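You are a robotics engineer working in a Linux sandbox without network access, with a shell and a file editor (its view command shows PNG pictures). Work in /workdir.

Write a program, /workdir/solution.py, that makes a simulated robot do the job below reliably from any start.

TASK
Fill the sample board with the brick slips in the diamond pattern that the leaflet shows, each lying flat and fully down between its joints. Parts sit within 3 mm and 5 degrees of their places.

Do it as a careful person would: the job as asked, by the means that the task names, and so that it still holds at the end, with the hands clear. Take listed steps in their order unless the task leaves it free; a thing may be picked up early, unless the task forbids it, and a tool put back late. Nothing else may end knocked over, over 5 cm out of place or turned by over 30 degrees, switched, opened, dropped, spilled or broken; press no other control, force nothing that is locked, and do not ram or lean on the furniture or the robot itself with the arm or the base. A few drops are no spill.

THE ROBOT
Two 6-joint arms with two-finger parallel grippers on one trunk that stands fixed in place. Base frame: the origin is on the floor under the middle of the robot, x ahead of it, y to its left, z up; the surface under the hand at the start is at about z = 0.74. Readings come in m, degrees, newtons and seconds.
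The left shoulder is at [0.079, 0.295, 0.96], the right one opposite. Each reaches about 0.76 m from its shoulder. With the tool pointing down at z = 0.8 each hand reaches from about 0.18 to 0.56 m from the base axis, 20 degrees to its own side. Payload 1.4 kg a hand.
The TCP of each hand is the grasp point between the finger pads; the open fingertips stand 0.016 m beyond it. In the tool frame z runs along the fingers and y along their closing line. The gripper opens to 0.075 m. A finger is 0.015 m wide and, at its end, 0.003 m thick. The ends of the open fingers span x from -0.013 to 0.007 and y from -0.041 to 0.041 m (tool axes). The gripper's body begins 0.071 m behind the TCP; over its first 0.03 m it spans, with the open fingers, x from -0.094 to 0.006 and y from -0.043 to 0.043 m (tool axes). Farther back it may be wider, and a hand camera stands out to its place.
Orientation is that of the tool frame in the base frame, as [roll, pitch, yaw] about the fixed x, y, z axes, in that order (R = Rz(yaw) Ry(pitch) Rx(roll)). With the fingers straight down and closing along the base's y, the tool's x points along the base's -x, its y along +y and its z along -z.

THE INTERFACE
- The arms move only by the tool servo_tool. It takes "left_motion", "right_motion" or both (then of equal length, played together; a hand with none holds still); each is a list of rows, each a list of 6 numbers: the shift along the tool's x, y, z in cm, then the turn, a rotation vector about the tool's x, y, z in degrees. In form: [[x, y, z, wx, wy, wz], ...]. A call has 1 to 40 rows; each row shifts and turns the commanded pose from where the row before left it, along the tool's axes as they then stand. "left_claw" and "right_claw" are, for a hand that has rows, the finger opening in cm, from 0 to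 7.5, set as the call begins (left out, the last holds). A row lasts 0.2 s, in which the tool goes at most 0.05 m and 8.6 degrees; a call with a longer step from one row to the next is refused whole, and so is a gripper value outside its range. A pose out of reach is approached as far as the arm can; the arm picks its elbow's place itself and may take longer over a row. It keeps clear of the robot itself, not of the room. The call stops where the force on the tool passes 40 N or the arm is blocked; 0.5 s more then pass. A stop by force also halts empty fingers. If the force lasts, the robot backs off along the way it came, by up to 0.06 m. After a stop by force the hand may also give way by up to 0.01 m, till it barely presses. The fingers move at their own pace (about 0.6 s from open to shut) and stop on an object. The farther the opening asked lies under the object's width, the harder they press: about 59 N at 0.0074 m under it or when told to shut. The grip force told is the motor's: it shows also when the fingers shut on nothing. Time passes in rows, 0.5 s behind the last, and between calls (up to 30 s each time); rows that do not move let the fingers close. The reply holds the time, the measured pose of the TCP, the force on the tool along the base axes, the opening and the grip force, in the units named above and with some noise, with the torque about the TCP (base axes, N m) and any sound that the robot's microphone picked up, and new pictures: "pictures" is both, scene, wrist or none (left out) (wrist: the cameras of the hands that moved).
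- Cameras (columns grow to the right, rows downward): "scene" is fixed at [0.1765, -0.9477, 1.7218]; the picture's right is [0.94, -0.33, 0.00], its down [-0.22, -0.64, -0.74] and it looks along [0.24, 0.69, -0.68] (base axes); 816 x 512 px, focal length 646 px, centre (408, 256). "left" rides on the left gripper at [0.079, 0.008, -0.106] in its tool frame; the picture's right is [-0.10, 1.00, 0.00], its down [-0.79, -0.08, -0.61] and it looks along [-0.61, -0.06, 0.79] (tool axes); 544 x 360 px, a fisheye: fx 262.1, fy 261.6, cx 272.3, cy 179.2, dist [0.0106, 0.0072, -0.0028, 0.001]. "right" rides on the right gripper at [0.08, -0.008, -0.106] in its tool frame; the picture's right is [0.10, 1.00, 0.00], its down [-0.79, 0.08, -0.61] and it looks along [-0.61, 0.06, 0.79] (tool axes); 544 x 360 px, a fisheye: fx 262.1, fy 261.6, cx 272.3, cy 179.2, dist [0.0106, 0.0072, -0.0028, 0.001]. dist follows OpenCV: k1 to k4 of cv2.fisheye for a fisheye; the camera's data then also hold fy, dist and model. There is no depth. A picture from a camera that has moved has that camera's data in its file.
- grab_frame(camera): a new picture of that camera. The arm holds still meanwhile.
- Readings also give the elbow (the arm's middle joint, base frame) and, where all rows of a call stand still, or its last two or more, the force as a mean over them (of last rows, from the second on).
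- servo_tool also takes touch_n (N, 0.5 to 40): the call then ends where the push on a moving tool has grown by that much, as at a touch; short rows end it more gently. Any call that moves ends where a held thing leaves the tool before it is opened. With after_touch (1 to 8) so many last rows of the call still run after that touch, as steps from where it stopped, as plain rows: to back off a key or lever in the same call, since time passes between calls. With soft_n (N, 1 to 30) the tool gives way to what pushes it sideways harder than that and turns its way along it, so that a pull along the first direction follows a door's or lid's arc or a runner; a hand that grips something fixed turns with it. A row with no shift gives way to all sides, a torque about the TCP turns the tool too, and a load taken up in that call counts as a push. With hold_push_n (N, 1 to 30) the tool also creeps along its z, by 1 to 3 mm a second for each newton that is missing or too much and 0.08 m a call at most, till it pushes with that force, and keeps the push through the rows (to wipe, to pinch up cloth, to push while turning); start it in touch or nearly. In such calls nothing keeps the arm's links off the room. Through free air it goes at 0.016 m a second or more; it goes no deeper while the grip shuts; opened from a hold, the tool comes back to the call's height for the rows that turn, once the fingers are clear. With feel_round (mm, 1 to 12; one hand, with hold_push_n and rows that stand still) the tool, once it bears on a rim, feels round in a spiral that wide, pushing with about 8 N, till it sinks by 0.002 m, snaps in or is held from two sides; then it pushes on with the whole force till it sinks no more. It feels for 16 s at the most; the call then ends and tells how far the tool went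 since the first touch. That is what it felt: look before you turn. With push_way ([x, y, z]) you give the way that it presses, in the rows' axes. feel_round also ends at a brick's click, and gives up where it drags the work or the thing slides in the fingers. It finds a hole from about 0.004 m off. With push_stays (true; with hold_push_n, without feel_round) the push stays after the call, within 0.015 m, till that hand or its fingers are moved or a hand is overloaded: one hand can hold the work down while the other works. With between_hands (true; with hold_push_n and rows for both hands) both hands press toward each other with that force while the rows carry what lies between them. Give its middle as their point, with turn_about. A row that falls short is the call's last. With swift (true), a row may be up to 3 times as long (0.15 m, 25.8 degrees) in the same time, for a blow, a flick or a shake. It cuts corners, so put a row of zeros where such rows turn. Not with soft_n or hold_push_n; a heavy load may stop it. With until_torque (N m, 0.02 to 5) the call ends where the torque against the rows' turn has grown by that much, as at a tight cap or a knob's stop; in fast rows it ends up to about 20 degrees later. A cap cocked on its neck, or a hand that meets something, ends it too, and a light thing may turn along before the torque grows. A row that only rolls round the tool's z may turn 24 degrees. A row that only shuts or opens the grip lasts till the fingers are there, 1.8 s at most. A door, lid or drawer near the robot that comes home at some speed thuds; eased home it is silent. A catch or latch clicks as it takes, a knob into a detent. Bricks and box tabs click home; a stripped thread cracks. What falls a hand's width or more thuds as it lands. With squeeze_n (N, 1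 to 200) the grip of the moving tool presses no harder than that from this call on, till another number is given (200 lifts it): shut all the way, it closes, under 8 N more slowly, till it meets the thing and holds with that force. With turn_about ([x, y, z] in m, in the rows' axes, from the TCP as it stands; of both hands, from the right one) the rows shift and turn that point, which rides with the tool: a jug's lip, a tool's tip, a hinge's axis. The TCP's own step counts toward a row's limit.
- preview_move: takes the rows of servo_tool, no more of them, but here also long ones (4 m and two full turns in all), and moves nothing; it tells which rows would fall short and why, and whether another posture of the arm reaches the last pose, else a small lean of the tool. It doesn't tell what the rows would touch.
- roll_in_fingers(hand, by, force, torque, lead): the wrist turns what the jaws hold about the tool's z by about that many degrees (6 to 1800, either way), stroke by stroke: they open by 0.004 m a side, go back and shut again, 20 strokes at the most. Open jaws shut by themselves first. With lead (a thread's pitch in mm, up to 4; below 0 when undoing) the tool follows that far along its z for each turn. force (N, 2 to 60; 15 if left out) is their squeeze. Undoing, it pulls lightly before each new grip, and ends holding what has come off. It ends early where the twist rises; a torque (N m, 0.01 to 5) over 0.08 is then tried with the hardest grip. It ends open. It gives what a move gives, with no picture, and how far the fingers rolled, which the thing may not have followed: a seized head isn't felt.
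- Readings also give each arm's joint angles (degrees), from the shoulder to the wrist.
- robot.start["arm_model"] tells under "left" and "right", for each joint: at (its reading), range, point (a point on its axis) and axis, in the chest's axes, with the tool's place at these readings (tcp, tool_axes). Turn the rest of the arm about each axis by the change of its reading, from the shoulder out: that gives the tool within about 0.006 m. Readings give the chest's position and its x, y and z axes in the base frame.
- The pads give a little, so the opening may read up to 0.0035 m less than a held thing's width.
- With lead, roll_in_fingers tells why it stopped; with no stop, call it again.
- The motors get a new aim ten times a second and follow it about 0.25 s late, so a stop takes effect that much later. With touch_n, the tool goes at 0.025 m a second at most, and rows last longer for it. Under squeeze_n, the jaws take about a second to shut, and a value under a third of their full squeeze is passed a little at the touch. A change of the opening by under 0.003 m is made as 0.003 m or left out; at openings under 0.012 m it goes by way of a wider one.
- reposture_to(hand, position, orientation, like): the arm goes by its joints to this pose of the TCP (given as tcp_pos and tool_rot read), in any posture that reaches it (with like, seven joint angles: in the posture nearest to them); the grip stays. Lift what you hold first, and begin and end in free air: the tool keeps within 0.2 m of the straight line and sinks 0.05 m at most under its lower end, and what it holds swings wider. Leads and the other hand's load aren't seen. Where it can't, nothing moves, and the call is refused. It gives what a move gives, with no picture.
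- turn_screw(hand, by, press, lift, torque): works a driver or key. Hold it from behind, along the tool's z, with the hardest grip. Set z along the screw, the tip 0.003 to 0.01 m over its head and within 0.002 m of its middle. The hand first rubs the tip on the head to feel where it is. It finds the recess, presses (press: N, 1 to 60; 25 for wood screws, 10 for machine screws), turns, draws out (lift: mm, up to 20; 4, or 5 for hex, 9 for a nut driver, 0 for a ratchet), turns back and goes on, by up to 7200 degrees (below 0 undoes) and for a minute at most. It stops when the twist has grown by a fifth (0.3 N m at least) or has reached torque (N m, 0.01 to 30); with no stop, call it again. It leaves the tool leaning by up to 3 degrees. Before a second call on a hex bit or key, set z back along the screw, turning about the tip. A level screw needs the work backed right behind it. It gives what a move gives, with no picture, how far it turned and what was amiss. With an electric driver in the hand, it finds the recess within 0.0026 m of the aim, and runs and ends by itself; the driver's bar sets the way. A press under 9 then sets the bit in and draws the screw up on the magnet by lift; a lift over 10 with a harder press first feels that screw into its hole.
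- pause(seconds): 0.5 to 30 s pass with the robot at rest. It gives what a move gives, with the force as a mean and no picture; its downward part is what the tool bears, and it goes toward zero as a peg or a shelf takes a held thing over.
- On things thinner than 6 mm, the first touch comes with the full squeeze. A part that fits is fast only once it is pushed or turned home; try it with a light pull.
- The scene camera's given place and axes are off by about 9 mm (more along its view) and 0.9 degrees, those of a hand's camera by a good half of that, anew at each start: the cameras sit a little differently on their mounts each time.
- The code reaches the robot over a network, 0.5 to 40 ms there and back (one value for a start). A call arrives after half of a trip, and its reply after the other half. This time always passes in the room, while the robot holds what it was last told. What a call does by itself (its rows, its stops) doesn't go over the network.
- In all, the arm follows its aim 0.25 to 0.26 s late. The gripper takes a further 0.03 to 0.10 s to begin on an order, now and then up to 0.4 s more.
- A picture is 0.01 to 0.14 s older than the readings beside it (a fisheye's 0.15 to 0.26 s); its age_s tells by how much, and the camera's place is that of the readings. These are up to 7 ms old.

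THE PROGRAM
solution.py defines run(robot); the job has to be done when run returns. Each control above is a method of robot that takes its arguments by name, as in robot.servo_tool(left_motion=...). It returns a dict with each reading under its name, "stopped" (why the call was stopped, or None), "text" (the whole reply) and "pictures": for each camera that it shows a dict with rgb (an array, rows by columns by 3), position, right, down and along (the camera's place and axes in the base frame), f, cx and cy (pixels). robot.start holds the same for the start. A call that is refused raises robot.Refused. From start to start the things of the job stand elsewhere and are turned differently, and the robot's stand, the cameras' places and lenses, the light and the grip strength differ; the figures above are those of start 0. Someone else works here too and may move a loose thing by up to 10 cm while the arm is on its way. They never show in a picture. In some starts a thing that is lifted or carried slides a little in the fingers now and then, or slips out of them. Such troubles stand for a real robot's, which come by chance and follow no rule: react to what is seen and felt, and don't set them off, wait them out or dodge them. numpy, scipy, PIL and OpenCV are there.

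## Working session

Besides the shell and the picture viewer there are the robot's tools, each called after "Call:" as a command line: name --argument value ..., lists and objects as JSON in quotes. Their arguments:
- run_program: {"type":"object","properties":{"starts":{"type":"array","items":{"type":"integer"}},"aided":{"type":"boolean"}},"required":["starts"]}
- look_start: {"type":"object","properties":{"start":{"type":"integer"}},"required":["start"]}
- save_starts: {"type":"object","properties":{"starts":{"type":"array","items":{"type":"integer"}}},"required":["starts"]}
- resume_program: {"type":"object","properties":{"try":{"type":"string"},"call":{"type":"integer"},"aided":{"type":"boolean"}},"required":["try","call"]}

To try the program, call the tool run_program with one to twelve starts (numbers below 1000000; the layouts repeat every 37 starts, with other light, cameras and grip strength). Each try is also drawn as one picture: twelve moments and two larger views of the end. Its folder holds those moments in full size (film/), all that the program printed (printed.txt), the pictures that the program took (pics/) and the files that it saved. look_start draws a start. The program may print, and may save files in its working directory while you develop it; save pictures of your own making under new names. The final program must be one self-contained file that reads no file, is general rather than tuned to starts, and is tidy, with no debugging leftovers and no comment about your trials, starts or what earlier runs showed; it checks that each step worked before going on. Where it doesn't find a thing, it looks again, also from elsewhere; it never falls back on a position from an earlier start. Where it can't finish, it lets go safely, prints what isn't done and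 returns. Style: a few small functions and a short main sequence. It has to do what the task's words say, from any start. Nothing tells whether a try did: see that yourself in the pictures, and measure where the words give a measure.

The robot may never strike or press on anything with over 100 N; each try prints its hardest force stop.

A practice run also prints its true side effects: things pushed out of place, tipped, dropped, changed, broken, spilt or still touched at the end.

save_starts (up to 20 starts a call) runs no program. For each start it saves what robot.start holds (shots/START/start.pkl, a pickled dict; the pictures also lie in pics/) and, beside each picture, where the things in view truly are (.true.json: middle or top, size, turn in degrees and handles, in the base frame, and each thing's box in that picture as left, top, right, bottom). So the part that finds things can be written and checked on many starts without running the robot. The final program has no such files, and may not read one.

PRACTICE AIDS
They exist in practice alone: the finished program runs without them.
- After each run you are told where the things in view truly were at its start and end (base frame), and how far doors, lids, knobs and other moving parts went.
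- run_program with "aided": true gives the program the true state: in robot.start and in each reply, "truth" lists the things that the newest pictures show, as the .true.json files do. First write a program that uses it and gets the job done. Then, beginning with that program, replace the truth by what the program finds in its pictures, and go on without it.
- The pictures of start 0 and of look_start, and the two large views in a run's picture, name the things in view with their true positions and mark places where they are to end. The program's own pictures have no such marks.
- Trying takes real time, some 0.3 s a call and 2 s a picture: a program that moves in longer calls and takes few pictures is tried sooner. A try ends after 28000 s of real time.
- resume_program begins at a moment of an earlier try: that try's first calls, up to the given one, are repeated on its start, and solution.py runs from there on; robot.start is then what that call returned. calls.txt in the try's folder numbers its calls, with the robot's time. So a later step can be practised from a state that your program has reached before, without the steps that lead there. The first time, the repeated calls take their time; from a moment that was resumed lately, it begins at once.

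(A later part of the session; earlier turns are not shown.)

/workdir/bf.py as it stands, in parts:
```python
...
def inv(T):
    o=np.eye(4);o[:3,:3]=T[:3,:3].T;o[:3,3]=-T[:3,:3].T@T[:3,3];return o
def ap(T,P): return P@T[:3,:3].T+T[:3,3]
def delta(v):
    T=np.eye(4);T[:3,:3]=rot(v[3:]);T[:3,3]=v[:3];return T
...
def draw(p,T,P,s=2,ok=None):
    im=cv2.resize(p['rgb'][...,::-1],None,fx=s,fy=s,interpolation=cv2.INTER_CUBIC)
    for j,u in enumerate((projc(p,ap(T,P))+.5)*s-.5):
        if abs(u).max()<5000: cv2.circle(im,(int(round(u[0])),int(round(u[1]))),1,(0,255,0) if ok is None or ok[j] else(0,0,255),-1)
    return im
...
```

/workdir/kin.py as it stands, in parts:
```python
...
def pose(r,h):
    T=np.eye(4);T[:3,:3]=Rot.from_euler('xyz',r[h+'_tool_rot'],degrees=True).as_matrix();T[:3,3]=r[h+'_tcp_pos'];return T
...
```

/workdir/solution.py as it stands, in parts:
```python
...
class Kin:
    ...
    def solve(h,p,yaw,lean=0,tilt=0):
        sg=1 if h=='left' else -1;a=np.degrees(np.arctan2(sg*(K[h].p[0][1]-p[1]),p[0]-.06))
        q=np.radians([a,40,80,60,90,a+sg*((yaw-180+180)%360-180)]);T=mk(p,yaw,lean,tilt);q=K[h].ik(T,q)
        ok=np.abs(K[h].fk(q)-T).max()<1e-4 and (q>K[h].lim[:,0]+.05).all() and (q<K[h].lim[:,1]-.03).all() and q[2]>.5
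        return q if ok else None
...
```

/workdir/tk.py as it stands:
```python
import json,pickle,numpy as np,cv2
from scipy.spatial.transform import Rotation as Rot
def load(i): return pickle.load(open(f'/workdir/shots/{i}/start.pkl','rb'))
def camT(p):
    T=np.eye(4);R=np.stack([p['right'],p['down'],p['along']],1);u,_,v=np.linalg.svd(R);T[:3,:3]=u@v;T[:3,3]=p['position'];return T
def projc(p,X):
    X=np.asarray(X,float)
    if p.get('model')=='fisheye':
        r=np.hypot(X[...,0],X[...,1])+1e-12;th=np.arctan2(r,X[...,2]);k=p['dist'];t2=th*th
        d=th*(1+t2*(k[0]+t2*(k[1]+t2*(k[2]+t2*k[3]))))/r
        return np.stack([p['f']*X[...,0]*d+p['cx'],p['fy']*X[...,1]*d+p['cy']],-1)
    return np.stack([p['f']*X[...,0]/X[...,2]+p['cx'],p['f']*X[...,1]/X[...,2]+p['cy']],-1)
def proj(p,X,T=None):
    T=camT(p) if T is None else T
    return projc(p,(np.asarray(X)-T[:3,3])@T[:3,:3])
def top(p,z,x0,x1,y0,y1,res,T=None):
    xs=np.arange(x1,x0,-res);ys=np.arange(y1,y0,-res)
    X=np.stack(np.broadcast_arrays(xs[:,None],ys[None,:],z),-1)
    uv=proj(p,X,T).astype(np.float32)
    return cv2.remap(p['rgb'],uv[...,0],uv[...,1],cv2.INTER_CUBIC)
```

Call:
run_program --starts '[19,17,10]'

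```text
start 19: the program ran to its end; ended at 106 s after 160 calls; force stops 0; side effects: none; picture: runs/004_start19/film.png
truly, at the start (base frame, m): red brick slip middle [0.512, -0.251, 0.75], turned -180.0 degrees; yellow brick slip middle [0.29, 0.464, 0.75], turned -86.0 degrees; red brick slip middle [0.183, -0.366, 0.75], turned -101.0 degrees; red half slip middle [0.495, -0.349, 0.75], turned -72.0 degrees; grey brick slip middle [0.299, 0.315, 0.75], turned -90.0 degrees; grey brick slip middle [0.278, -0.232, 0.75], turned -95.0 degrees; red half slip middle [0.444, 0.453, 0.75], turned -89.0 degrees; grey brick slip middle [0.279, -0.395, 0.75], turned 59.0 degrees; grey brick slip middle [0.378, -0.221, 0.75], turned -108.0 degrees; red half slip middle [0.378, -0.331, 0.75], turned -90.0 degrees; grey brick slip middle [0.462, 0.331, 0.75], turned -103.0 degrees; grey brick slip middle [0.198, -0.231, 0.75], turned -87.0 degrees; red half slip middle [0.364, 0.431, 0.75], turned -78.0 degrees; red brick slip middle [0.37, 0.308, 0.75], turned -93.0 degrees; yellow brick slip middle [0.186, 0.323, 0.75], turned -80.0 degrees; red brick slip middle [0.19, 0.462, 0.75], turned -103.0 degrees
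truly, at the end (base frame, m): red brick slip middle [0.512, -0.251, 0.75], turned -180.0 degrees; yellow brick slip middle [0.29, 0.464, 0.75], turned -86.0 degrees; red brick slip middle [0.183, -0.366, 0.75], turned -101.0 degrees; red half slip middle [0.495, -0.349, 0.75], turned -72.0 degrees; grey brick slip middle [0.299, 0.315, 0.75], turned -90.0 degrees; grey brick slip middle [0.278, -0.232, 0.75], turned -95.0 degrees; red half slip middle [0.444, 0.453, 0.75], turned -89.0 degrees; grey brick slip middle [0.279, -0.395, 0.75], turned 59.0 degrees; grey brick slip middle [0.378, -0.221, 0.75], turned -108.0 degrees; red half slip middle [0.378, -0.331, 0.75], turned -90.0 degrees; grey brick slip middle [0.462, 0.331, 0.75], turned -103.0 degrees; grey brick slip middle [0.198, -0.231, 0.75], turned -87.0 degrees; red half slip middle [0.364, 0.431, 0.75], turned -78.0 degrees; red brick slip middle [0.37, 0.308, 0.75], turned -93.0 degrees; yellow brick slip middle [0.186, 0.323, 0.75], turned -80.0 degrees; red brick slip middle [0.19, 0.462, 0.75], turned -103.0 degrees
s body; short by 0.067 m and 9.0 degrees; no clear posture", "1: the arm would meet the robot's body; short by 0.094 m and 12.0 degrees; no clear postur"]
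right 0.3 0 [-0. -0. -1.] ['ok', 'ok', "1: the arm would meet the robot's body; short by 0.03 m and 0.0 degrees; no clear posture ", "1: the arm would meet the robot's body; short by 0.054 m and 0.0 degrees; no clear posture", "1: the arm would meet the robot's body; short by 0.072 m and 0.0 degrees; no clear posture", "1: the arm would meet the robot's body; short by 0.089 m and 0.0 degrees; no clear posture"]
right 0.3 15 [-0.26 -0.   -0.97] ['ok', 'ok', "1: the arm would meet the robot's body; short by 0.005 m and 0.0 degrees; no clear posture", "1: the arm would meet the robot's body; short by 0.037 m and 4.0 degrees; no clear posture", "1: the arm would meet the robot's body; short by 0.06 m and 5.0 degrees; no clear posture ", "1: the arm would meet the robot's body; short by 0.08 m and 7.0 degrees; no clear posture "]
right 0.3 30 [-0.5  -0.   -0.87] ['ok', 'ok', 'ok', "1: the arm would meet the robot's body; short by 0.022 m and 4.0 degrees; no clear posture", "1: the arm would meet the robot's body; short by 0.052 m and 9.0 degrees; no clear posture", "1: the arm would meet the robot's body; short by 0.074 m and 12.0 degrees; no clear postur"]
right 0.45 0 [-0. -0. -1.] ['ok', '1: joint 6 at its end (1 is at the shoulder); short by 0.018 m and 0.0 degrees; no clear p', "1: the arm would meet the robot's body; short by 0.042 m and 0.0 degrees; no clear posture", "1: the arm would meet the robot's body; short by 0.074 m and 0.0 degrees; no clear posture", "1: the arm would meet the robot's body; short by 0.095 m and 0.0 degrees; no clear posture", "1: the arm would meet the robot's body; short by 0.114 m and 0.0 degrees; no clear posture"]
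right 0.45 15 [-0.26 -0.   -0.97] ['ok', 'ok', 'ok', "1: the arm would meet the robot's body; short by 0.051 m and 3.0 degrees; no clear posture", "1: the arm would meet the robot's body; short by 0.079 m and 5.0 degrees; no clear posture", "1: the arm would meet the robot's body; short by 0.102 m and 6.0 degrees; no clear posture"]
right 0.45 30 [-0.5  -0.   -0.87] ['ok', 'ok', 'ok', "1: the arm would meet the robot's body; short by 0.03 m and 4.0 degrees; no clear posture ", "1: the arm would meet the robot's body; short by 0.067 m and 9.0 degrees; no clear posture", "1: the arm would meet the robot's body; short by 0.095 m and 12.0 degrees; no clear postur"]

start 17: the program ran to its end; ended at 104 s after 52 calls; force stops 0; side effects: none; picture: runs/004_start17/film.png
truly, at the start (base frame, m): red brick slip middle [0.563, -0.201, 0.75], turned -90.0 degrees; yellow brick slip middle [0.384, 0.448, 0.75], turned -81.0 degrees; red brick slip middle [0.313, -0.385, 0.75], turned -88.0 degrees; red half slip middle [0.576, -0.33, 0.75], turned -69.0 degrees; grey brick slip middle [0.397, 0.321, 0.75], turned -95.0 degrees; grey brick slip middle [0.387, -0.227, 0.75], turned -90.0 degrees; red half slip middle [0.677, 0.418, 0.75], turned -60.0 degrees; grey brick slip middle [0.403, -0.369, 0.75], turned -92.0 degrees; grey brick slip middle [0.462, -0.22, 0.75], turned -82.0 degrees; red half slip middle [0.49, -0.354, 0.75], turned -86.0 degrees; grey brick slip middle [0.568, 0.326, 0.75], turned -95.0 degrees; grey brick slip middle [0.286, -0.228, 0.75], turned -93.0 degrees; red half slip middle [0.53, 0.443, 0.75], turned -96.0 degrees; red brick slip middle [0.478, 0.313, 0.75], turned -89.0 degrees; yellow brick slip middle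 [0.308, 0.307, 0.75], turned -91.0 degrees; red brick slip middle [0.287, 0.448, 0.75], turned -83.0 degrees
truly, at the end (base frame, m): red brick slip middle [0.563, -0.201, 0.75], turned -90.0 degrees; yellow brick slip middle [0.384, 0.448, 0.75], turned -81.0 degrees; red brick slip middle [0.313, -0.385, 0.75], turned -88.0 degrees; red half slip middle [0.576, -0.33, 0.75], turned -69.0 degrees; grey brick slip middle [0.397, 0.321, 0.75], turned -95.0 degrees; grey brick slip middle [0.387, -0.227, 0.75], turned -90.0 degrees; red half slip middle [0.677, 0.418, 0.75], turned -60.0 degrees; grey brick slip middle [0.403, -0.369, 0.75], turned -92.0 degrees; grey brick slip middle [0.462, -0.22, 0.75], turned -82.0 degrees; red half slip middle [0.49, -0.354, 0.75], turned -86.0 degrees; grey brick slip middle [0.568, 0.326, 0.75], turned -95.0 degrees; grey brick slip middle [0.286, -0.228, 0.75], turned -93.0 degrees; red half slip middle [0.53, 0.443, 0.75], turned -96.0 degrees; red brick slip middle [0.478, 0.313, 0.75], turned -89.0 degrees; yellow brick slip middle [0.308, 0.307, 0.75], turned -91.0 degrees; red brick slip middle [0.287, 0.448, 0.75], turned -83.0 degrees

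start 10: the program ran to its end; ended at 106 s after 52 calls; force stops 0; side effects: none; picture: runs/004_start10/film.png
truly, at the start (base frame, m): red brick slip middle [0.688, -0.213, 0.75], turned -73.0 degrees; yellow brick slip middle [0.448, 0.475, 0.75], turned -97.0 degrees; red brick slip middle [0.333, -0.364, 0.75], turned -98.0 degrees; red half slip middle [0.639, -0.341, 0.75], turned -106.0 degrees; grey brick slip middle [0.435, 0.323, 0.75], turned -108.0 degrees; grey brick slip middle [0.449, -0.223, 0.75], turned -89.0 degrees; red half slip middle [0.596, 0.467, 0.75], turned -89.0 degrees; grey brick slip middle [0.435, -0.353, 0.75], turned -105.0 degrees; grey brick slip middle [0.554, -0.218, 0.75], turned -79.0 degrees; red half slip middle [0.532, -0.371, 0.75], turned 134.0 degrees; grey brick slip middle [0.608, 0.301, 0.75], turned -96.0 degrees; grey brick slip middle [0.362, -0.219, 0.75], turned -88.0 degrees; red half slip middle [0.524, 0.457, 0.75], turned -92.0 degrees; red brick slip middle [0.526, 0.305, 0.75], turned -79.0 degrees; yellow brick slip middle [0.322, 0.306, 0.75], turned -102.0 degrees; red brick slip middle [0.33, 0.48, 0.75], turned -68.0 degrees
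truly, at the end (base frame, m): red brick slip middle [0.688, -0.213, 0.75], turned -73.0 degrees; yellow brick slip middle [0.448, 0.475, 0.75], turned -97.0 degrees; red brick slip middle [0.333, -0.364, 0.75], turned -98.0 degrees; red half slip middle [0.639, -0.341, 0.75], turned -106.0 degrees; grey brick slip middle [0.435, 0.323, 0.75], turned -108.0 degrees; grey brick slip middle [0.449, -0.223, 0.75], turned -89.0 degrees; red half slip middle [0.596, 0.467, 0.75], turned -89.0 degrees; grey brick slip middle [0.435, -0.353, 0.75], turned -105.0 degrees; grey brick slip middle [0.554, -0.218, 0.75], turned -79.0 degrees; red half slip middle [0.532, -0.371, 0.75], turned 134.0 degrees; grey brick slip middle [0.608, 0.301, 0.75], turned -96.0 degrees; grey brick slip middle [0.362, -0.219, 0.75], turned -88.0 degrees; red half slip middle [0.524, 0.457, 0.75], turned -92.0 degrees; red brick slip middle [0.526, 0.305, 0.75], turned -79.0 degrees; yellow brick slip middle [0.322, 0.306, 0.75], turned -102.0 degrees; red brick slip middle [0.33, 0.48, 0.75], turned -68.0 degrees
```

```bash
cd /workdir; ls runs; cut -c1-700 runs/*_start19/printed.txt | head -12
```

```text
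002_start1
003_start0
004_start10
004_start17
004_start19
left 0.15 0 [ 0. -0. -1.] ['ok', 'ok', ": the arm would meet the robot's body; short by 0.042 m and 0.0 degrees; no clear posture ", ": the arm would meet the robot's body; short by 0.074 m and 0.0 degrees; no clear posture ", ": the arm would meet the robot's body; short by 0.095 m and 0.0 degrees; no clear posture ", ": the arm would meet the robot's body; short by 0.115 m and 0.0 degrees; no clear posture "]
left 0.15 15 [-0.26  0.   -0.97] ['ok', 'ok', 'ok', ": the arm would meet the robot's body; short by 0.049 m and 3.0 degrees; no clear posture ", ": the arm would meet the robot's body; short by 0.079 m and 5.0 degrees; no clear posture ", ": the arm would meet the robot's body; short by 0.102 m and 6.0 degrees; no clear posture "]
left 0.15 30 [-0.5   0.   -0.87] ['ok', 'ok', 'ok', ": the arm would meet the robot's body; short by 0.028 m and 4.0 degrees; no clear posture ", ": the arm would meet the robot's body; short by 0.067 m and 9.0 degrees; no clear posture ", ": the arm would meet the robot's body; short by 0.094 m and 12.0 degrees; no clear posture"]
left 0.3 0 [ 0. -0. -1.] ['ok', 'ok', ": the arm would meet the robot's body; short by 0.03 m and 0.0 degrees; no clear posture r", ": the arm would meet the robot's body; short by 0.054 m and 0.0 degrees; no clear posture ", ": the arm would meet the robot's body; short by 0.072 m and 0.0 degrees; no clear posture ", ": the arm would meet the robot's body; short by 0.089 m and 0.0 degrees; no clear posture "]
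left 0.3 15 [-0.26  0.   -0.97] ['ok', 'ok', ": the arm would meet the robot's body; short by 0.003 m and 0.0 degrees; no clear posture ", ": the arm would meet the robot's body; short by 0.037 m and 4.0 degrees; no clear posture ", ": the arm would meet the robot's body; short by 0.06 m and 5.0 degrees; no clear posture r", ": the arm would meet the robot's body; short by 0.08 m and 7.0 degrees; no clear posture r"]
left 0.3 30 [-0.5   0.   -0.87] ['ok', 'ok', 'ok', ": the arm would meet the robot's body; short by 0.021 m and 4.0 degrees; no clear posture ", ": the arm would meet the robot's body; short by 0.052 m and 9.0 degrees; no clear posture ", ": the arm would meet the robot's body; short by 0.073 m and 12.0 degrees; no clear posture"]
left 0.45 0 [ 0. -0. -1.] ['ok', ': joint 6 at its end (1 is at the shoulder); short by 0.015 m and 0.0 degrees; no clear po', ": the arm would meet the robot's body; short by 0.04 m and 0.0 degrees; no clear posture r", ": the arm would meet the robot's body; short by 0.073 m and 0.0 degrees; no clear posture ", ": the arm would meet the robot's body; short by 0.095 m and 0.0 degrees; no clear posture ", ": the arm would meet the robot's body; short by 0.114 m and 0.0 degrees; no clear posture "]
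left 0.45 15 [-0.26  0.   -0.97] ['ok', 'ok', 'ok', ": the arm would meet the robot's body; short by 0.049 m and 3.0 degrees; no clear posture ", ": the arm would meet the robot's body; short by 0.078 m and 5.0 degrees; no clear posture ", ": the arm would meet the robot's body; short by 0.103 m and 6.0 degrees; no clear posture "]
left 0.45 30 [-0.5   0.   -0.87] ['ok', 'ok', 'ok', ": the arm would meet the robot's body; short by 0.027 m and 4.0 degrees; no clear posture ", ": the arm would meet the robot's body; short by 0.067 m and 9.0 degrees; no clear posture ", ": the arm would meet the robot's body; short by 0.092 m and 12.0 degrees; no clear posture"]
right 0.15 0 [-0. -0. -1.] ['ok', 'ok', "1: the arm would meet the robot's body; short by 0.04 m and 0.0 degrees; no clear posture ", "1: the arm would meet the robot's body; short by 0.073 m and 0.0 degrees; no clear posture", "1: the arm would meet the robot's body; short by 0.093 m and 0.0 degrees; no clear posture", "1: the arm would meet the robot's body; short by 0.115 m and 0.0 degrees; no clear posture"]
right 0.15 15 [-0.26 -0.   -0.97] ['ok', 'ok', 'ok', "1: the arm would meet the robot's body; short by 0.049 m and 3.0 degrees; no clear posture", "1: the arm would meet the robot's body; short by 0.078 m and 5.0 degrees; no clear posture", "1: the arm would meet the robot's body; short by 0.103 m and 6.0 degrees; no clear posture"]
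right 0.15 30 [-0.5  -0.   -0.87] ['ok', 'ok', 'ok', "1: the arm would meet the robot's body; short by 0.028 m and 4.0 degrees; no clear posture", "1: the arm would meet the robot's body; short by 0.067 m and 9.0 degrees; no clear posture", "1: the arm would meet the robot's body; short by 0.094 m and 12.0 degrees; no clear postur"]
```

```bash
cd /workdir; python3 -c "
from bf import *
L=pickle.load(open('runs/004_start19/log.pkl','rb'))
I=[(i,r) for i,(n,k,r) in enumerate(L) if 'left_claw' in k]
print([(i,r['left_grip_width']) for i,r in I])
o=[]
for i,r in I:
    im=r['pictures']['left']['rgb'][120:360,60:500,::-1]
    im=(255*(im/255.)**.55).astype(np.uint8);im=cv2.resize(im,None,fx=2.4,fy=2.4,interpolation=cv2.INTER_CUBIC);o.append(im)
cv2.imwrite('v/a.png',np.vstack([np.hstack(o[:2]),np.hstack(o[2:])]))
"
```

```text
[(59, 0.05), (60, 0.0251), (61, 0.0), (62, 0.0748)]
```

View /workdir/v/a.png

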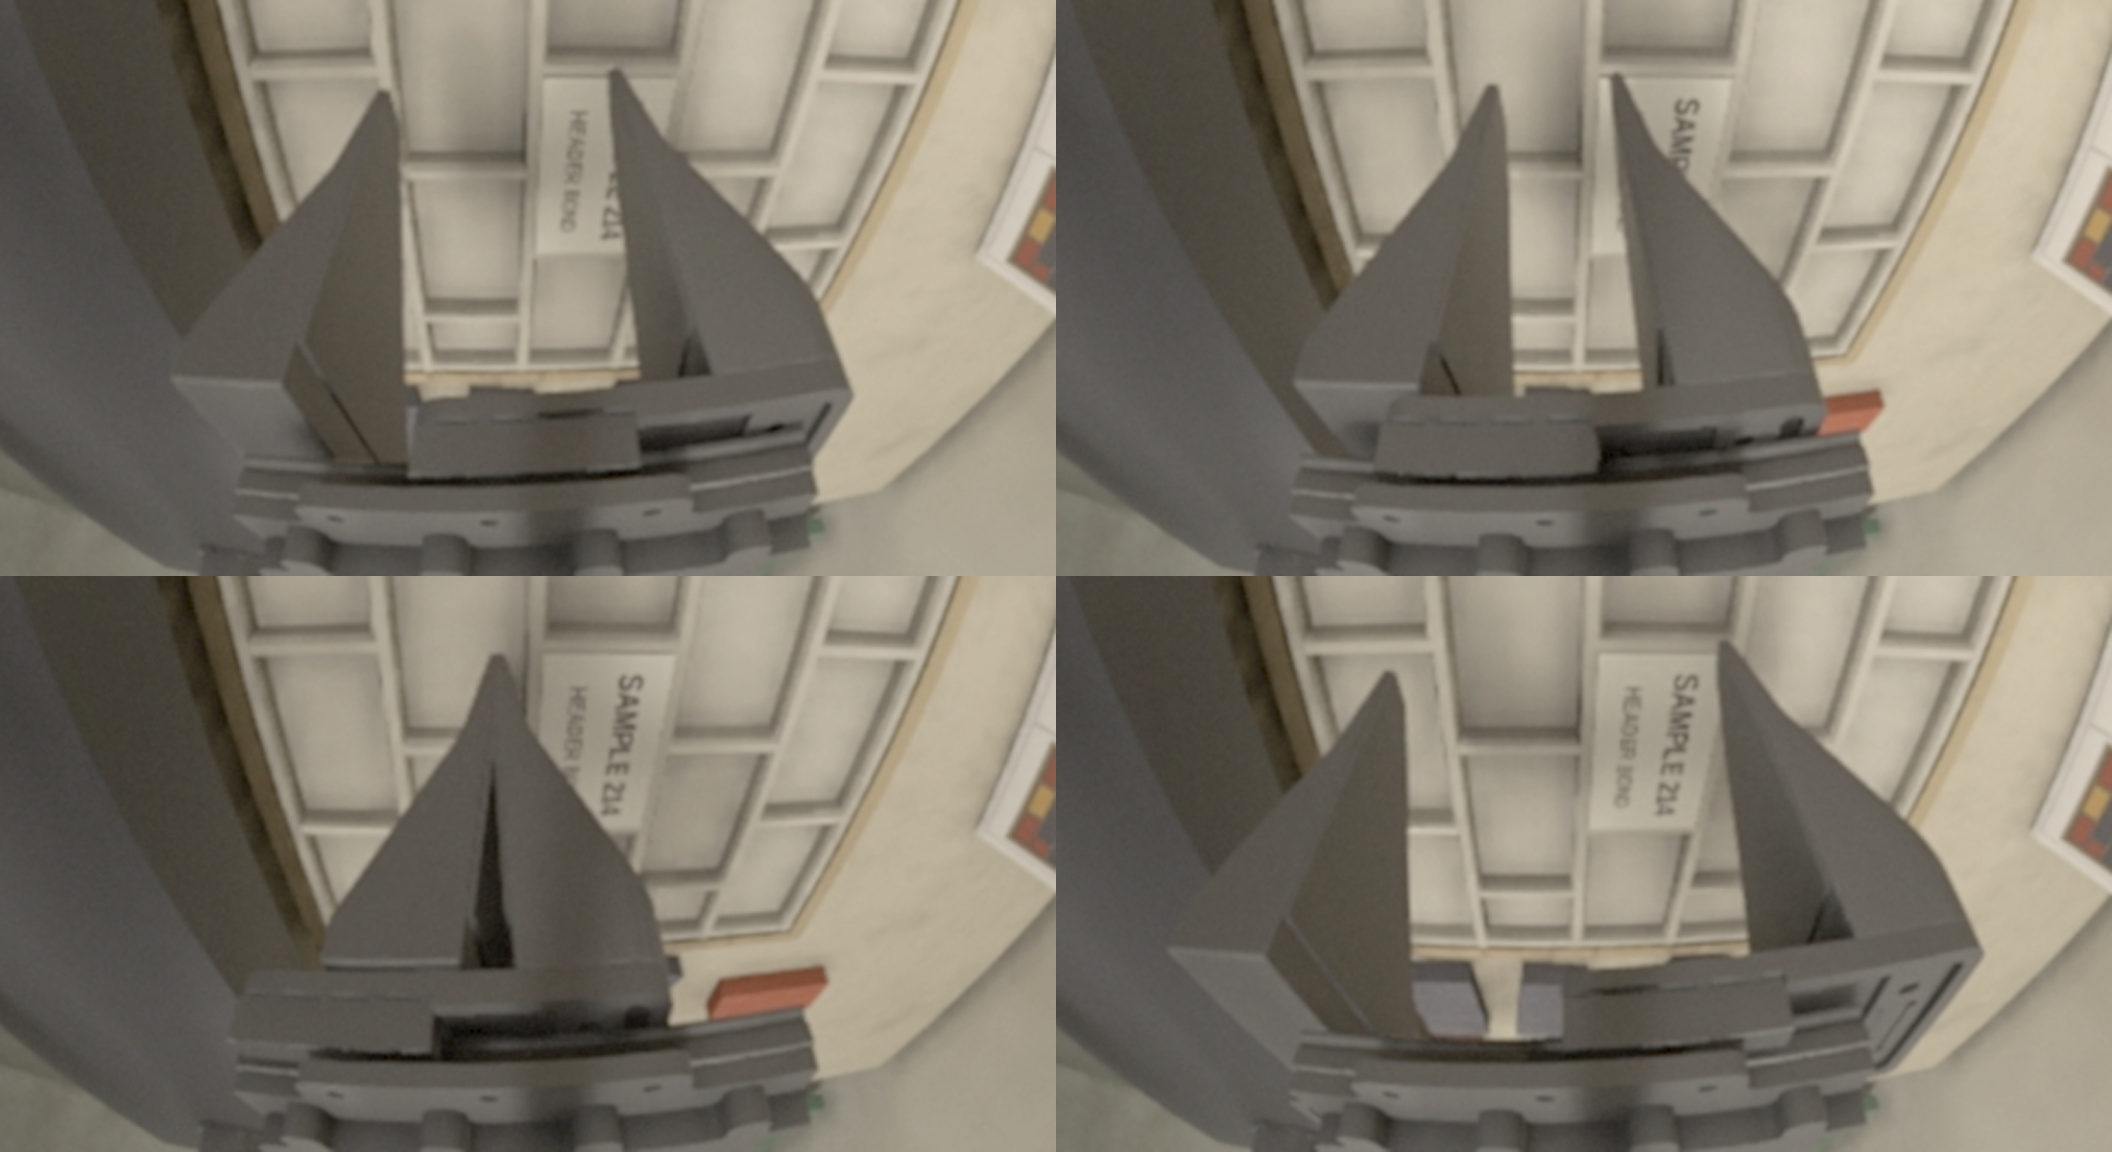

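```bash
cd /workdir; cat > an5.py <<'E'
from bf import *
from scipy.optimize import least_squares
L=pickle.load(open('runs/004_start19/log.pkl','rb'))
I={round(r['left_grip_width'],3):r for i,(n,k,r) in enumerate(L) if 'left_claw' in k}
r=I[.05];p=r['pictures']['left'];X=inv(pose(r,'left'))@camT(p);print(X*[1,1,1,1000])
for i in(0,5,9):
  s=load(i)
  for h in('left','right'):print((inv(pose(s,h))@camT(s['pictures'][h]))[:3,3]*1e3)
def px(u,v):return np.array([(u+.5)/2.4-.5+60,(v+.5)/2.4-.5+120])
def tri(obs):
    f=lambda x:np.concatenate([projc(p,ap(inv(X),np.array([x[0],x[1]+sg*(w/2+x[3]*(len({o[1] for o in obs})>1)),x[2]])))-px(*uv) for w,sg,uv in obs]+[[x[3]*.01]])
    s=least_squares(f,[0,0,0,0.]);return s.x*1e3,abs(s.fun).max()
print('tip',tri([(.05,-1,(384,92)),(.05,1,(616,70)),(.025,-1,(437,86)),(.025,1,(561,75)),(.075,-1,(333,96)),(.075,1,(668,66))]))
print('outer',tri([(.05,-1,(172,378)),(.025,-1,(238,383)),(0,-1,(323,388)),(.075,-1,(112,374))]))
print('outerR',tri([(.05,1,(852,392)),(.025,1,(768,410)),(.075,1,(925,378))]))
print('outerR2',tri([(.05,1,(838,355)),(.025,1,(760,372)),(.075,1,(912,343))]))
print('inner',tri([(.05,-1,(282,384)),(.025,-1,(364,384)),(0,-1,(463,388)),(.075,-1,(208,377))]))
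print('backkink',tri([(.05,-1,(398,130)),(.075,-1,(349,135)),(.025,-1,(447,122))]))
print('backbase',tri([(.075,-1,(358,445)),(.05,-1,(407,455))]))
E
python3 an5.py
```

```text
[[  -0.1    -0.79   -0.61   79.78]
 [   1.     -0.08   -0.06    7.08]
 [  -0.     -0.61    0.79 -105.67]
 [   0.      0.      0.   1000.  ]]
[  79.47    7.35 -105.86]
[  79.35   -8.08 -107.03]
[  79.91    8.13 -105.62]
[  79.79   -8.14 -106.9 ]
[  78.98    7.67 -105.67]
[  79.2    -7.41 -107.12]
tip (array([ 4.58, -3.03, 15.97,  1.78]), np.float64(0.599758705128437))
outer (array([  7.2 , -26.29, -63.01,   0.  ]), np.float64(1.5843528495668409))
outerR (array([  3.41,  21.57, -68.65,   0.  ]), np.float64(0.7431145664931478))
outerR2 (array([  3.36,  21.83, -62.38,   0.  ]), np.float64(0.8475560985281163))
inner (array([  8.96,  -6.32, -63.72,   0.  ]), np.float64(1.550452201951316))
backkink (array([-7.44, -4.18, 16.98,  0.  ]), np.float64(1.1715092030544838))
backbase (array([-60.27,  -6.62, -41.58,   0.  ]), np.float64(1.8878685992975193))
```

```bash
cd /workdir; cat > an6.py <<'E'
from bf import *
from scipy.optimize import least_squares
import glob
V=[]
for i in range(20):
    s=load(i)
    for h in('left','right'):V.append(((i,h),s['pictures'][h],s[h+'_grip_width'],inv(pose(s,h))@camT(s['pictures'][h])))
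for i in(10,17,19):
    L=pickle.load(open(f'runs/004_start{i}/log.pkl','rb'))
    for n,k,r in L:
        for h in('left','right'):
            if h+'_claw' in k:V.append(((i,h),r['pictures'][h],r[h+'_grip_width'],inv(pose(r,h))@camT(r['pictures'][h])))
keys=sorted({v[0] for v in V})
ZO=np.array([.014,.008,0,-.01,-.02,-.035,-.05]);ZB=np.array([.014,.005,-.01,-.025])
th0=np.r_[[.003,.005,.007,.0105,.014,.019,.022],[-.008,-.015,-.03,-.045],.005,.005,.0,.0,.005,.016,.0015]
def model(th,w):
    P=[];D=[];N=[];G=[]
    for sg in(-1,1):
        zs=np.linspace(.013,-.048,22);f=lambda z:np.stack([th[11]+(th[12]-th[11])*(.016-z)/.08,sg*(w/2+np.interp(-z,-ZO,th[:7])),z],-1)
        P+=list(f(zs));D+=list(f(zs-1e-3)-f(zs));N+=[[0,sg,0]]*22;G+=[0]*22
        zs=np.linspace(.012,-.024,14);f=lambda z:np.stack([np.interp(-z,-ZB,th[7:11]),sg*(w/2+th[13]+th[14]*(.016-z)/.04),z],-1)
        P+=list(f(zs));D+=list(f(zs-1e-3)-f(zs));N+=[[0,-sg,0]]*14;G+=[1]*14
        P.append([th[15],sg*(w/2+th[17]),th[16]]);D.append([0,1e-3,0]);N.append([1,0,1]);G.append(2)
    return np.array(P),np.array(D),np.array(N,float),np.array(G)
def meas(p,T,P,D,N,G,w):
    g=gaussian_filter(p['rgb'].astype(float).max(2),.6)
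    uv=projc(p,ap(T,P));t=projc(p,ap(T,P+D*.1))-uv;t/=np.linalg.norm(t,axis=1)[:,None]
    n=np.stack([-t[:,1],t[:,0]],1);n*=np.sign(((projc(p,ap(T,P+N*1e-4))-uv)*n).sum(1))[:,None]
    s=np.arange(-w-1,w+1.01,.5);q=uv[:,None]+n[:,None]*s[None,:,None];pr=map_coordinates(g,[q[...,1],q[...,0]],order=1)
    d=(pr[:,2:]-pr[:,:-2]);k=np.argmax(d[:,1:-1],1)+1;i=np.arange(len(k));a,b,c=d[i,k-1],d[i,k],d[i,k+1]
    off=s[k+1]+.5*np.clip(.5*(a-c)/np.minimum(a-2*b+c,-1e-6),-1,1)
    return uv+n*off[:,None],n,(b>10)&(b>=a)&(b>=c)&(pr[i,np.maximum(k-5,0)]<85)
th=th0.copy();dl={k:np.zeros(6) for k in keys}
for k in keys:   # coarse start
    _,p,w,X=[v for v in V if v[0]==k][0];P,D,N,G=model(th,w);g=gaussian_filter(np.minimum(p['rgb'].max(2),110).astype(float),1.5);best=[]
    for d in np.mgrid[-8:9:1,-8:9:1,-6:7:2].reshape(3,-1).T*1e-3:
        T=inv(X)@delta(np.r_[d,0,0,0]);a=projc(p,ap(T,P+N*.001));b=projc(p,ap(T,P-N*.001))
        best.append(((map_coordinates(g,a.T[::-1],order=1)-map_coordinates(g,b.T[::-1],order=1))*(1+8*(G==2))).sum())
    dl[k][:3]=(np.mgrid[-8:9:1,-8:9:1,-6:7:2].reshape(3,-1).T*1e-3)[np.argmax(best)]
for W in(4,3,2,2,2):
    M=[]
    for k,p,w,X in V:
        P,D,N,G=model(th,w);q,n,ok=meas(p,inv(X)@delta(dl[k]),P,D,N,G,W)
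        if w<.04:ok&=(G==0)|((G==2)&(w>.02))
        M.append((q,n,ok))
    def res(th,d):
        o=[]
        for (k,p,w,X),(q,n,ok) in zip(V,M):
            P,D,N,G=model(th,w);o.append((((projc(p,ap(inv(X)@delta(d[keys.index(k)]),P))-q)*n).sum(1)*(1+(G==2)))[ok])
        return o
    for it in range(3):
        d=np.array([dl[k] for k in keys]);r0=res(th,d);r=np.concatenate(r0);nk=len(keys);Jm=np.zeros((len(r),len(th)+6*nk))
        for j in range(len(th)):Jm[:,j]=(np.concatenate(res(th+np.eye(len(th))[j]*1e-6,d))-r)/1e-6
        own=np.concatenate([[keys.index(v[0])]*len(a) for v,a in zip(V,r0)]).astype(int)
        for j in range(6):Jm[np.arange(len(r)),len(th)+6*own+j]=(np.concatenate(res(th,d+np.eye(6)[j]*1e-6))-r)/1e-6
        wt=1/(1+(r/.5)**2)/.5**2;sig=np.r_[np.full(len(th),.005),np.tile([.003]*3+[.006]*3,nk)];sig[16]=.0002;sig[13]=.0005;x0=np.r_[th-th0,d.ravel()]
        x=np.linalg.solve(Jm.T@(Jm*wt[:,None])+np.diag(1/sig**2),-Jm.T@(r*wt)-x0/sig**2);th=th+x[:len(th)]
        for j,k in enumerate(keys):dl[k]=dl[k]+x[len(th)+6*j:][:6]
    print(np.median(abs(r)),len(r),th*1e3)
d=np.array([dl[k] for k in keys]);d[:,:3]*=1e3;d[:,3:]*=57.3;print(d[:8]);print(d.mean(0),d.std(0),abs(d).max(0))
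o=[]
for j in(0,9,27,41):
    k,p,w,X=V[j];o.append(draw(p,inv(X)@delta(dl[k]),model(th,w)[0],3)[390:1000,200:1400])
cv2.imwrite('v/a.png',cv2.resize(np.vstack([np.hstack(o[:2]),np.hstack(o[2:])]),None,fx=.8,fy=.8,interpolation=cv2.INTER_AREA))
pickle.dump((th,dl),open('finger.pkl','wb'))
E
time python3 an6.py
```

```text
0.3377554412713483 3796 [  2.72   3.98   5.13   7.41  11.42  17.62  22.81  -5.16 -15.98 -28.85 -41.29   6.8    7.62  -0.58   1.95   7.19  16.03  -1.6 ]
0.19041681898930293 3988 [  2.79   3.86   5.18   6.71  10.58  16.72  22.5   -5.33 -15.97 -28.59 -41.07   6.84   8.01  -0.42   1.79   6.52  15.99   1.45]
0.17535383352218015 4065 [  2.85   3.82   5.17   6.67  10.39  16.46  22.28  -5.1  -15.73 -28.28 -40.59   6.74   8.09  -0.39   1.71   6.72  15.99   2.93]
0.16830353481302626 4056 [  2.77   3.71   5.08   6.55  10.19  16.26  22.08  -4.91 -15.59 -28.13 -40.34   6.82   8.23  -0.39   1.69   6.21  15.98   3.2 ]
0.17968620294204074 4044 [  2.75   3.67   5.03   6.49  10.08  16.12  21.95  -4.86 -15.49 -27.93 -39.98   6.85   8.35  -0.38   1.61   5.98  15.98   3.47]
[[ -0.52  -3.27  -5.86   0.15  -0.27  -0.08]
 [ -6.27   0.87   1.46  -0.2   -0.05   0.08]
 [ -5.6   -1.09   4.22  -0.05  -0.03   0.16]
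 [  5.99  -1.55  -6.65  -0.18   0.41   0.05]
 [  0.35   0.53  -0.06   0.81   0.45  -0.05]
 [ -6.04  -2.51  -0.17   0.06   0.05   0.21]
 [  4.45  -0.15 -10.98   0.14  -0.27  -0.26]
 [  2.34  -0.89  -2.21  -0.25  -0.33   0.22]]
[ 0.15 -0.28 -2.27  0.13 -0.   -0.01] [4.28 3.21 4.37 0.3  0.31 0.27] [ 8.76  8.91 10.98  0.81  0.8   1.01]
real	0m22.208s
user	0m23.589s
sys	0m0.308s
```

View /workdir/v/a.png

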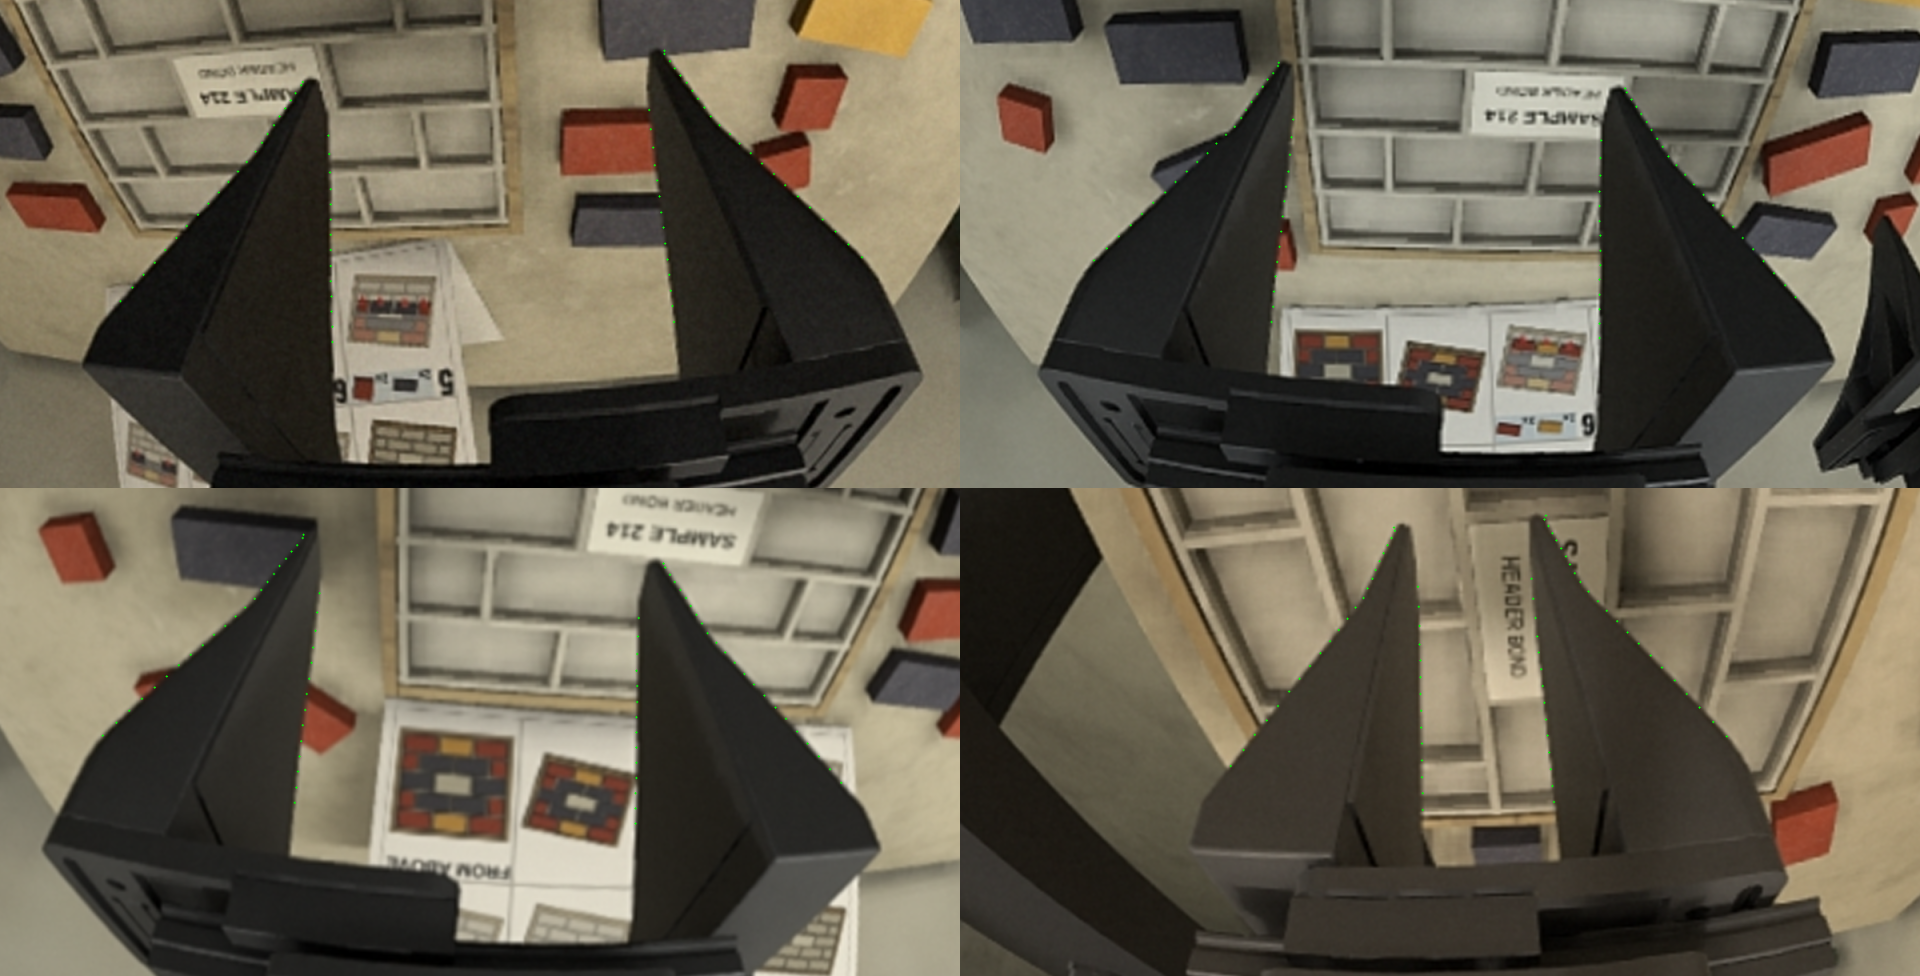

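```bash
cd /workdir; cat > an7.py <<'E'
from bf import *
o=[]
for i,c in[(0,'right'),(2,'right'),(14,'right'),(14,'left'),(13,'left'),(8,'left'),(15,'right'),(6,'left')]:
    p=load(i)['pictures'][c];f=cv2.GaussianBlur(p['rgb'].astype(np.float32),(0,0),1)+4;l=np.log(f)
    a=l[...,0]-l[...,1];b=l[...,1]-l[...,2];v=f.max(2);m=v>np.percentile(v,60);a0,b0=np.median(a[m]),np.median(b[m]);print(i,c,a0,b0,np.median(v[m]))
    cm=lambda x:cv2.applyColorMap(np.clip(128+x*200,0,255).astype(np.uint8),cv2.COLORMAP_JET)
    o.append(np.hstack([p['rgb'][...,::-1],cm((b-b0)+.5*(a-a0))]))
cv2.imwrite('v/a.png',np.vstack([np.hstack(o[r*2:r*2+2]) for r in range(4)]))
E
python3 an7.py
```

```text
0 right 0.088727474 0.21431136 143.70987
2 right 0.025141 0.13496399 184.66434
14 right 0.042100906 0.1472044 153.02829
14 left 0.037422657 0.1394105 177.56265
13 left 0.10223055 0.19448662 166.58418
8 left 0.07535076 0.17649364 221.18596
15 right 0.021706581 0.1129024 183.30432
6 left 0.07059193 0.17272186 182.6135
```

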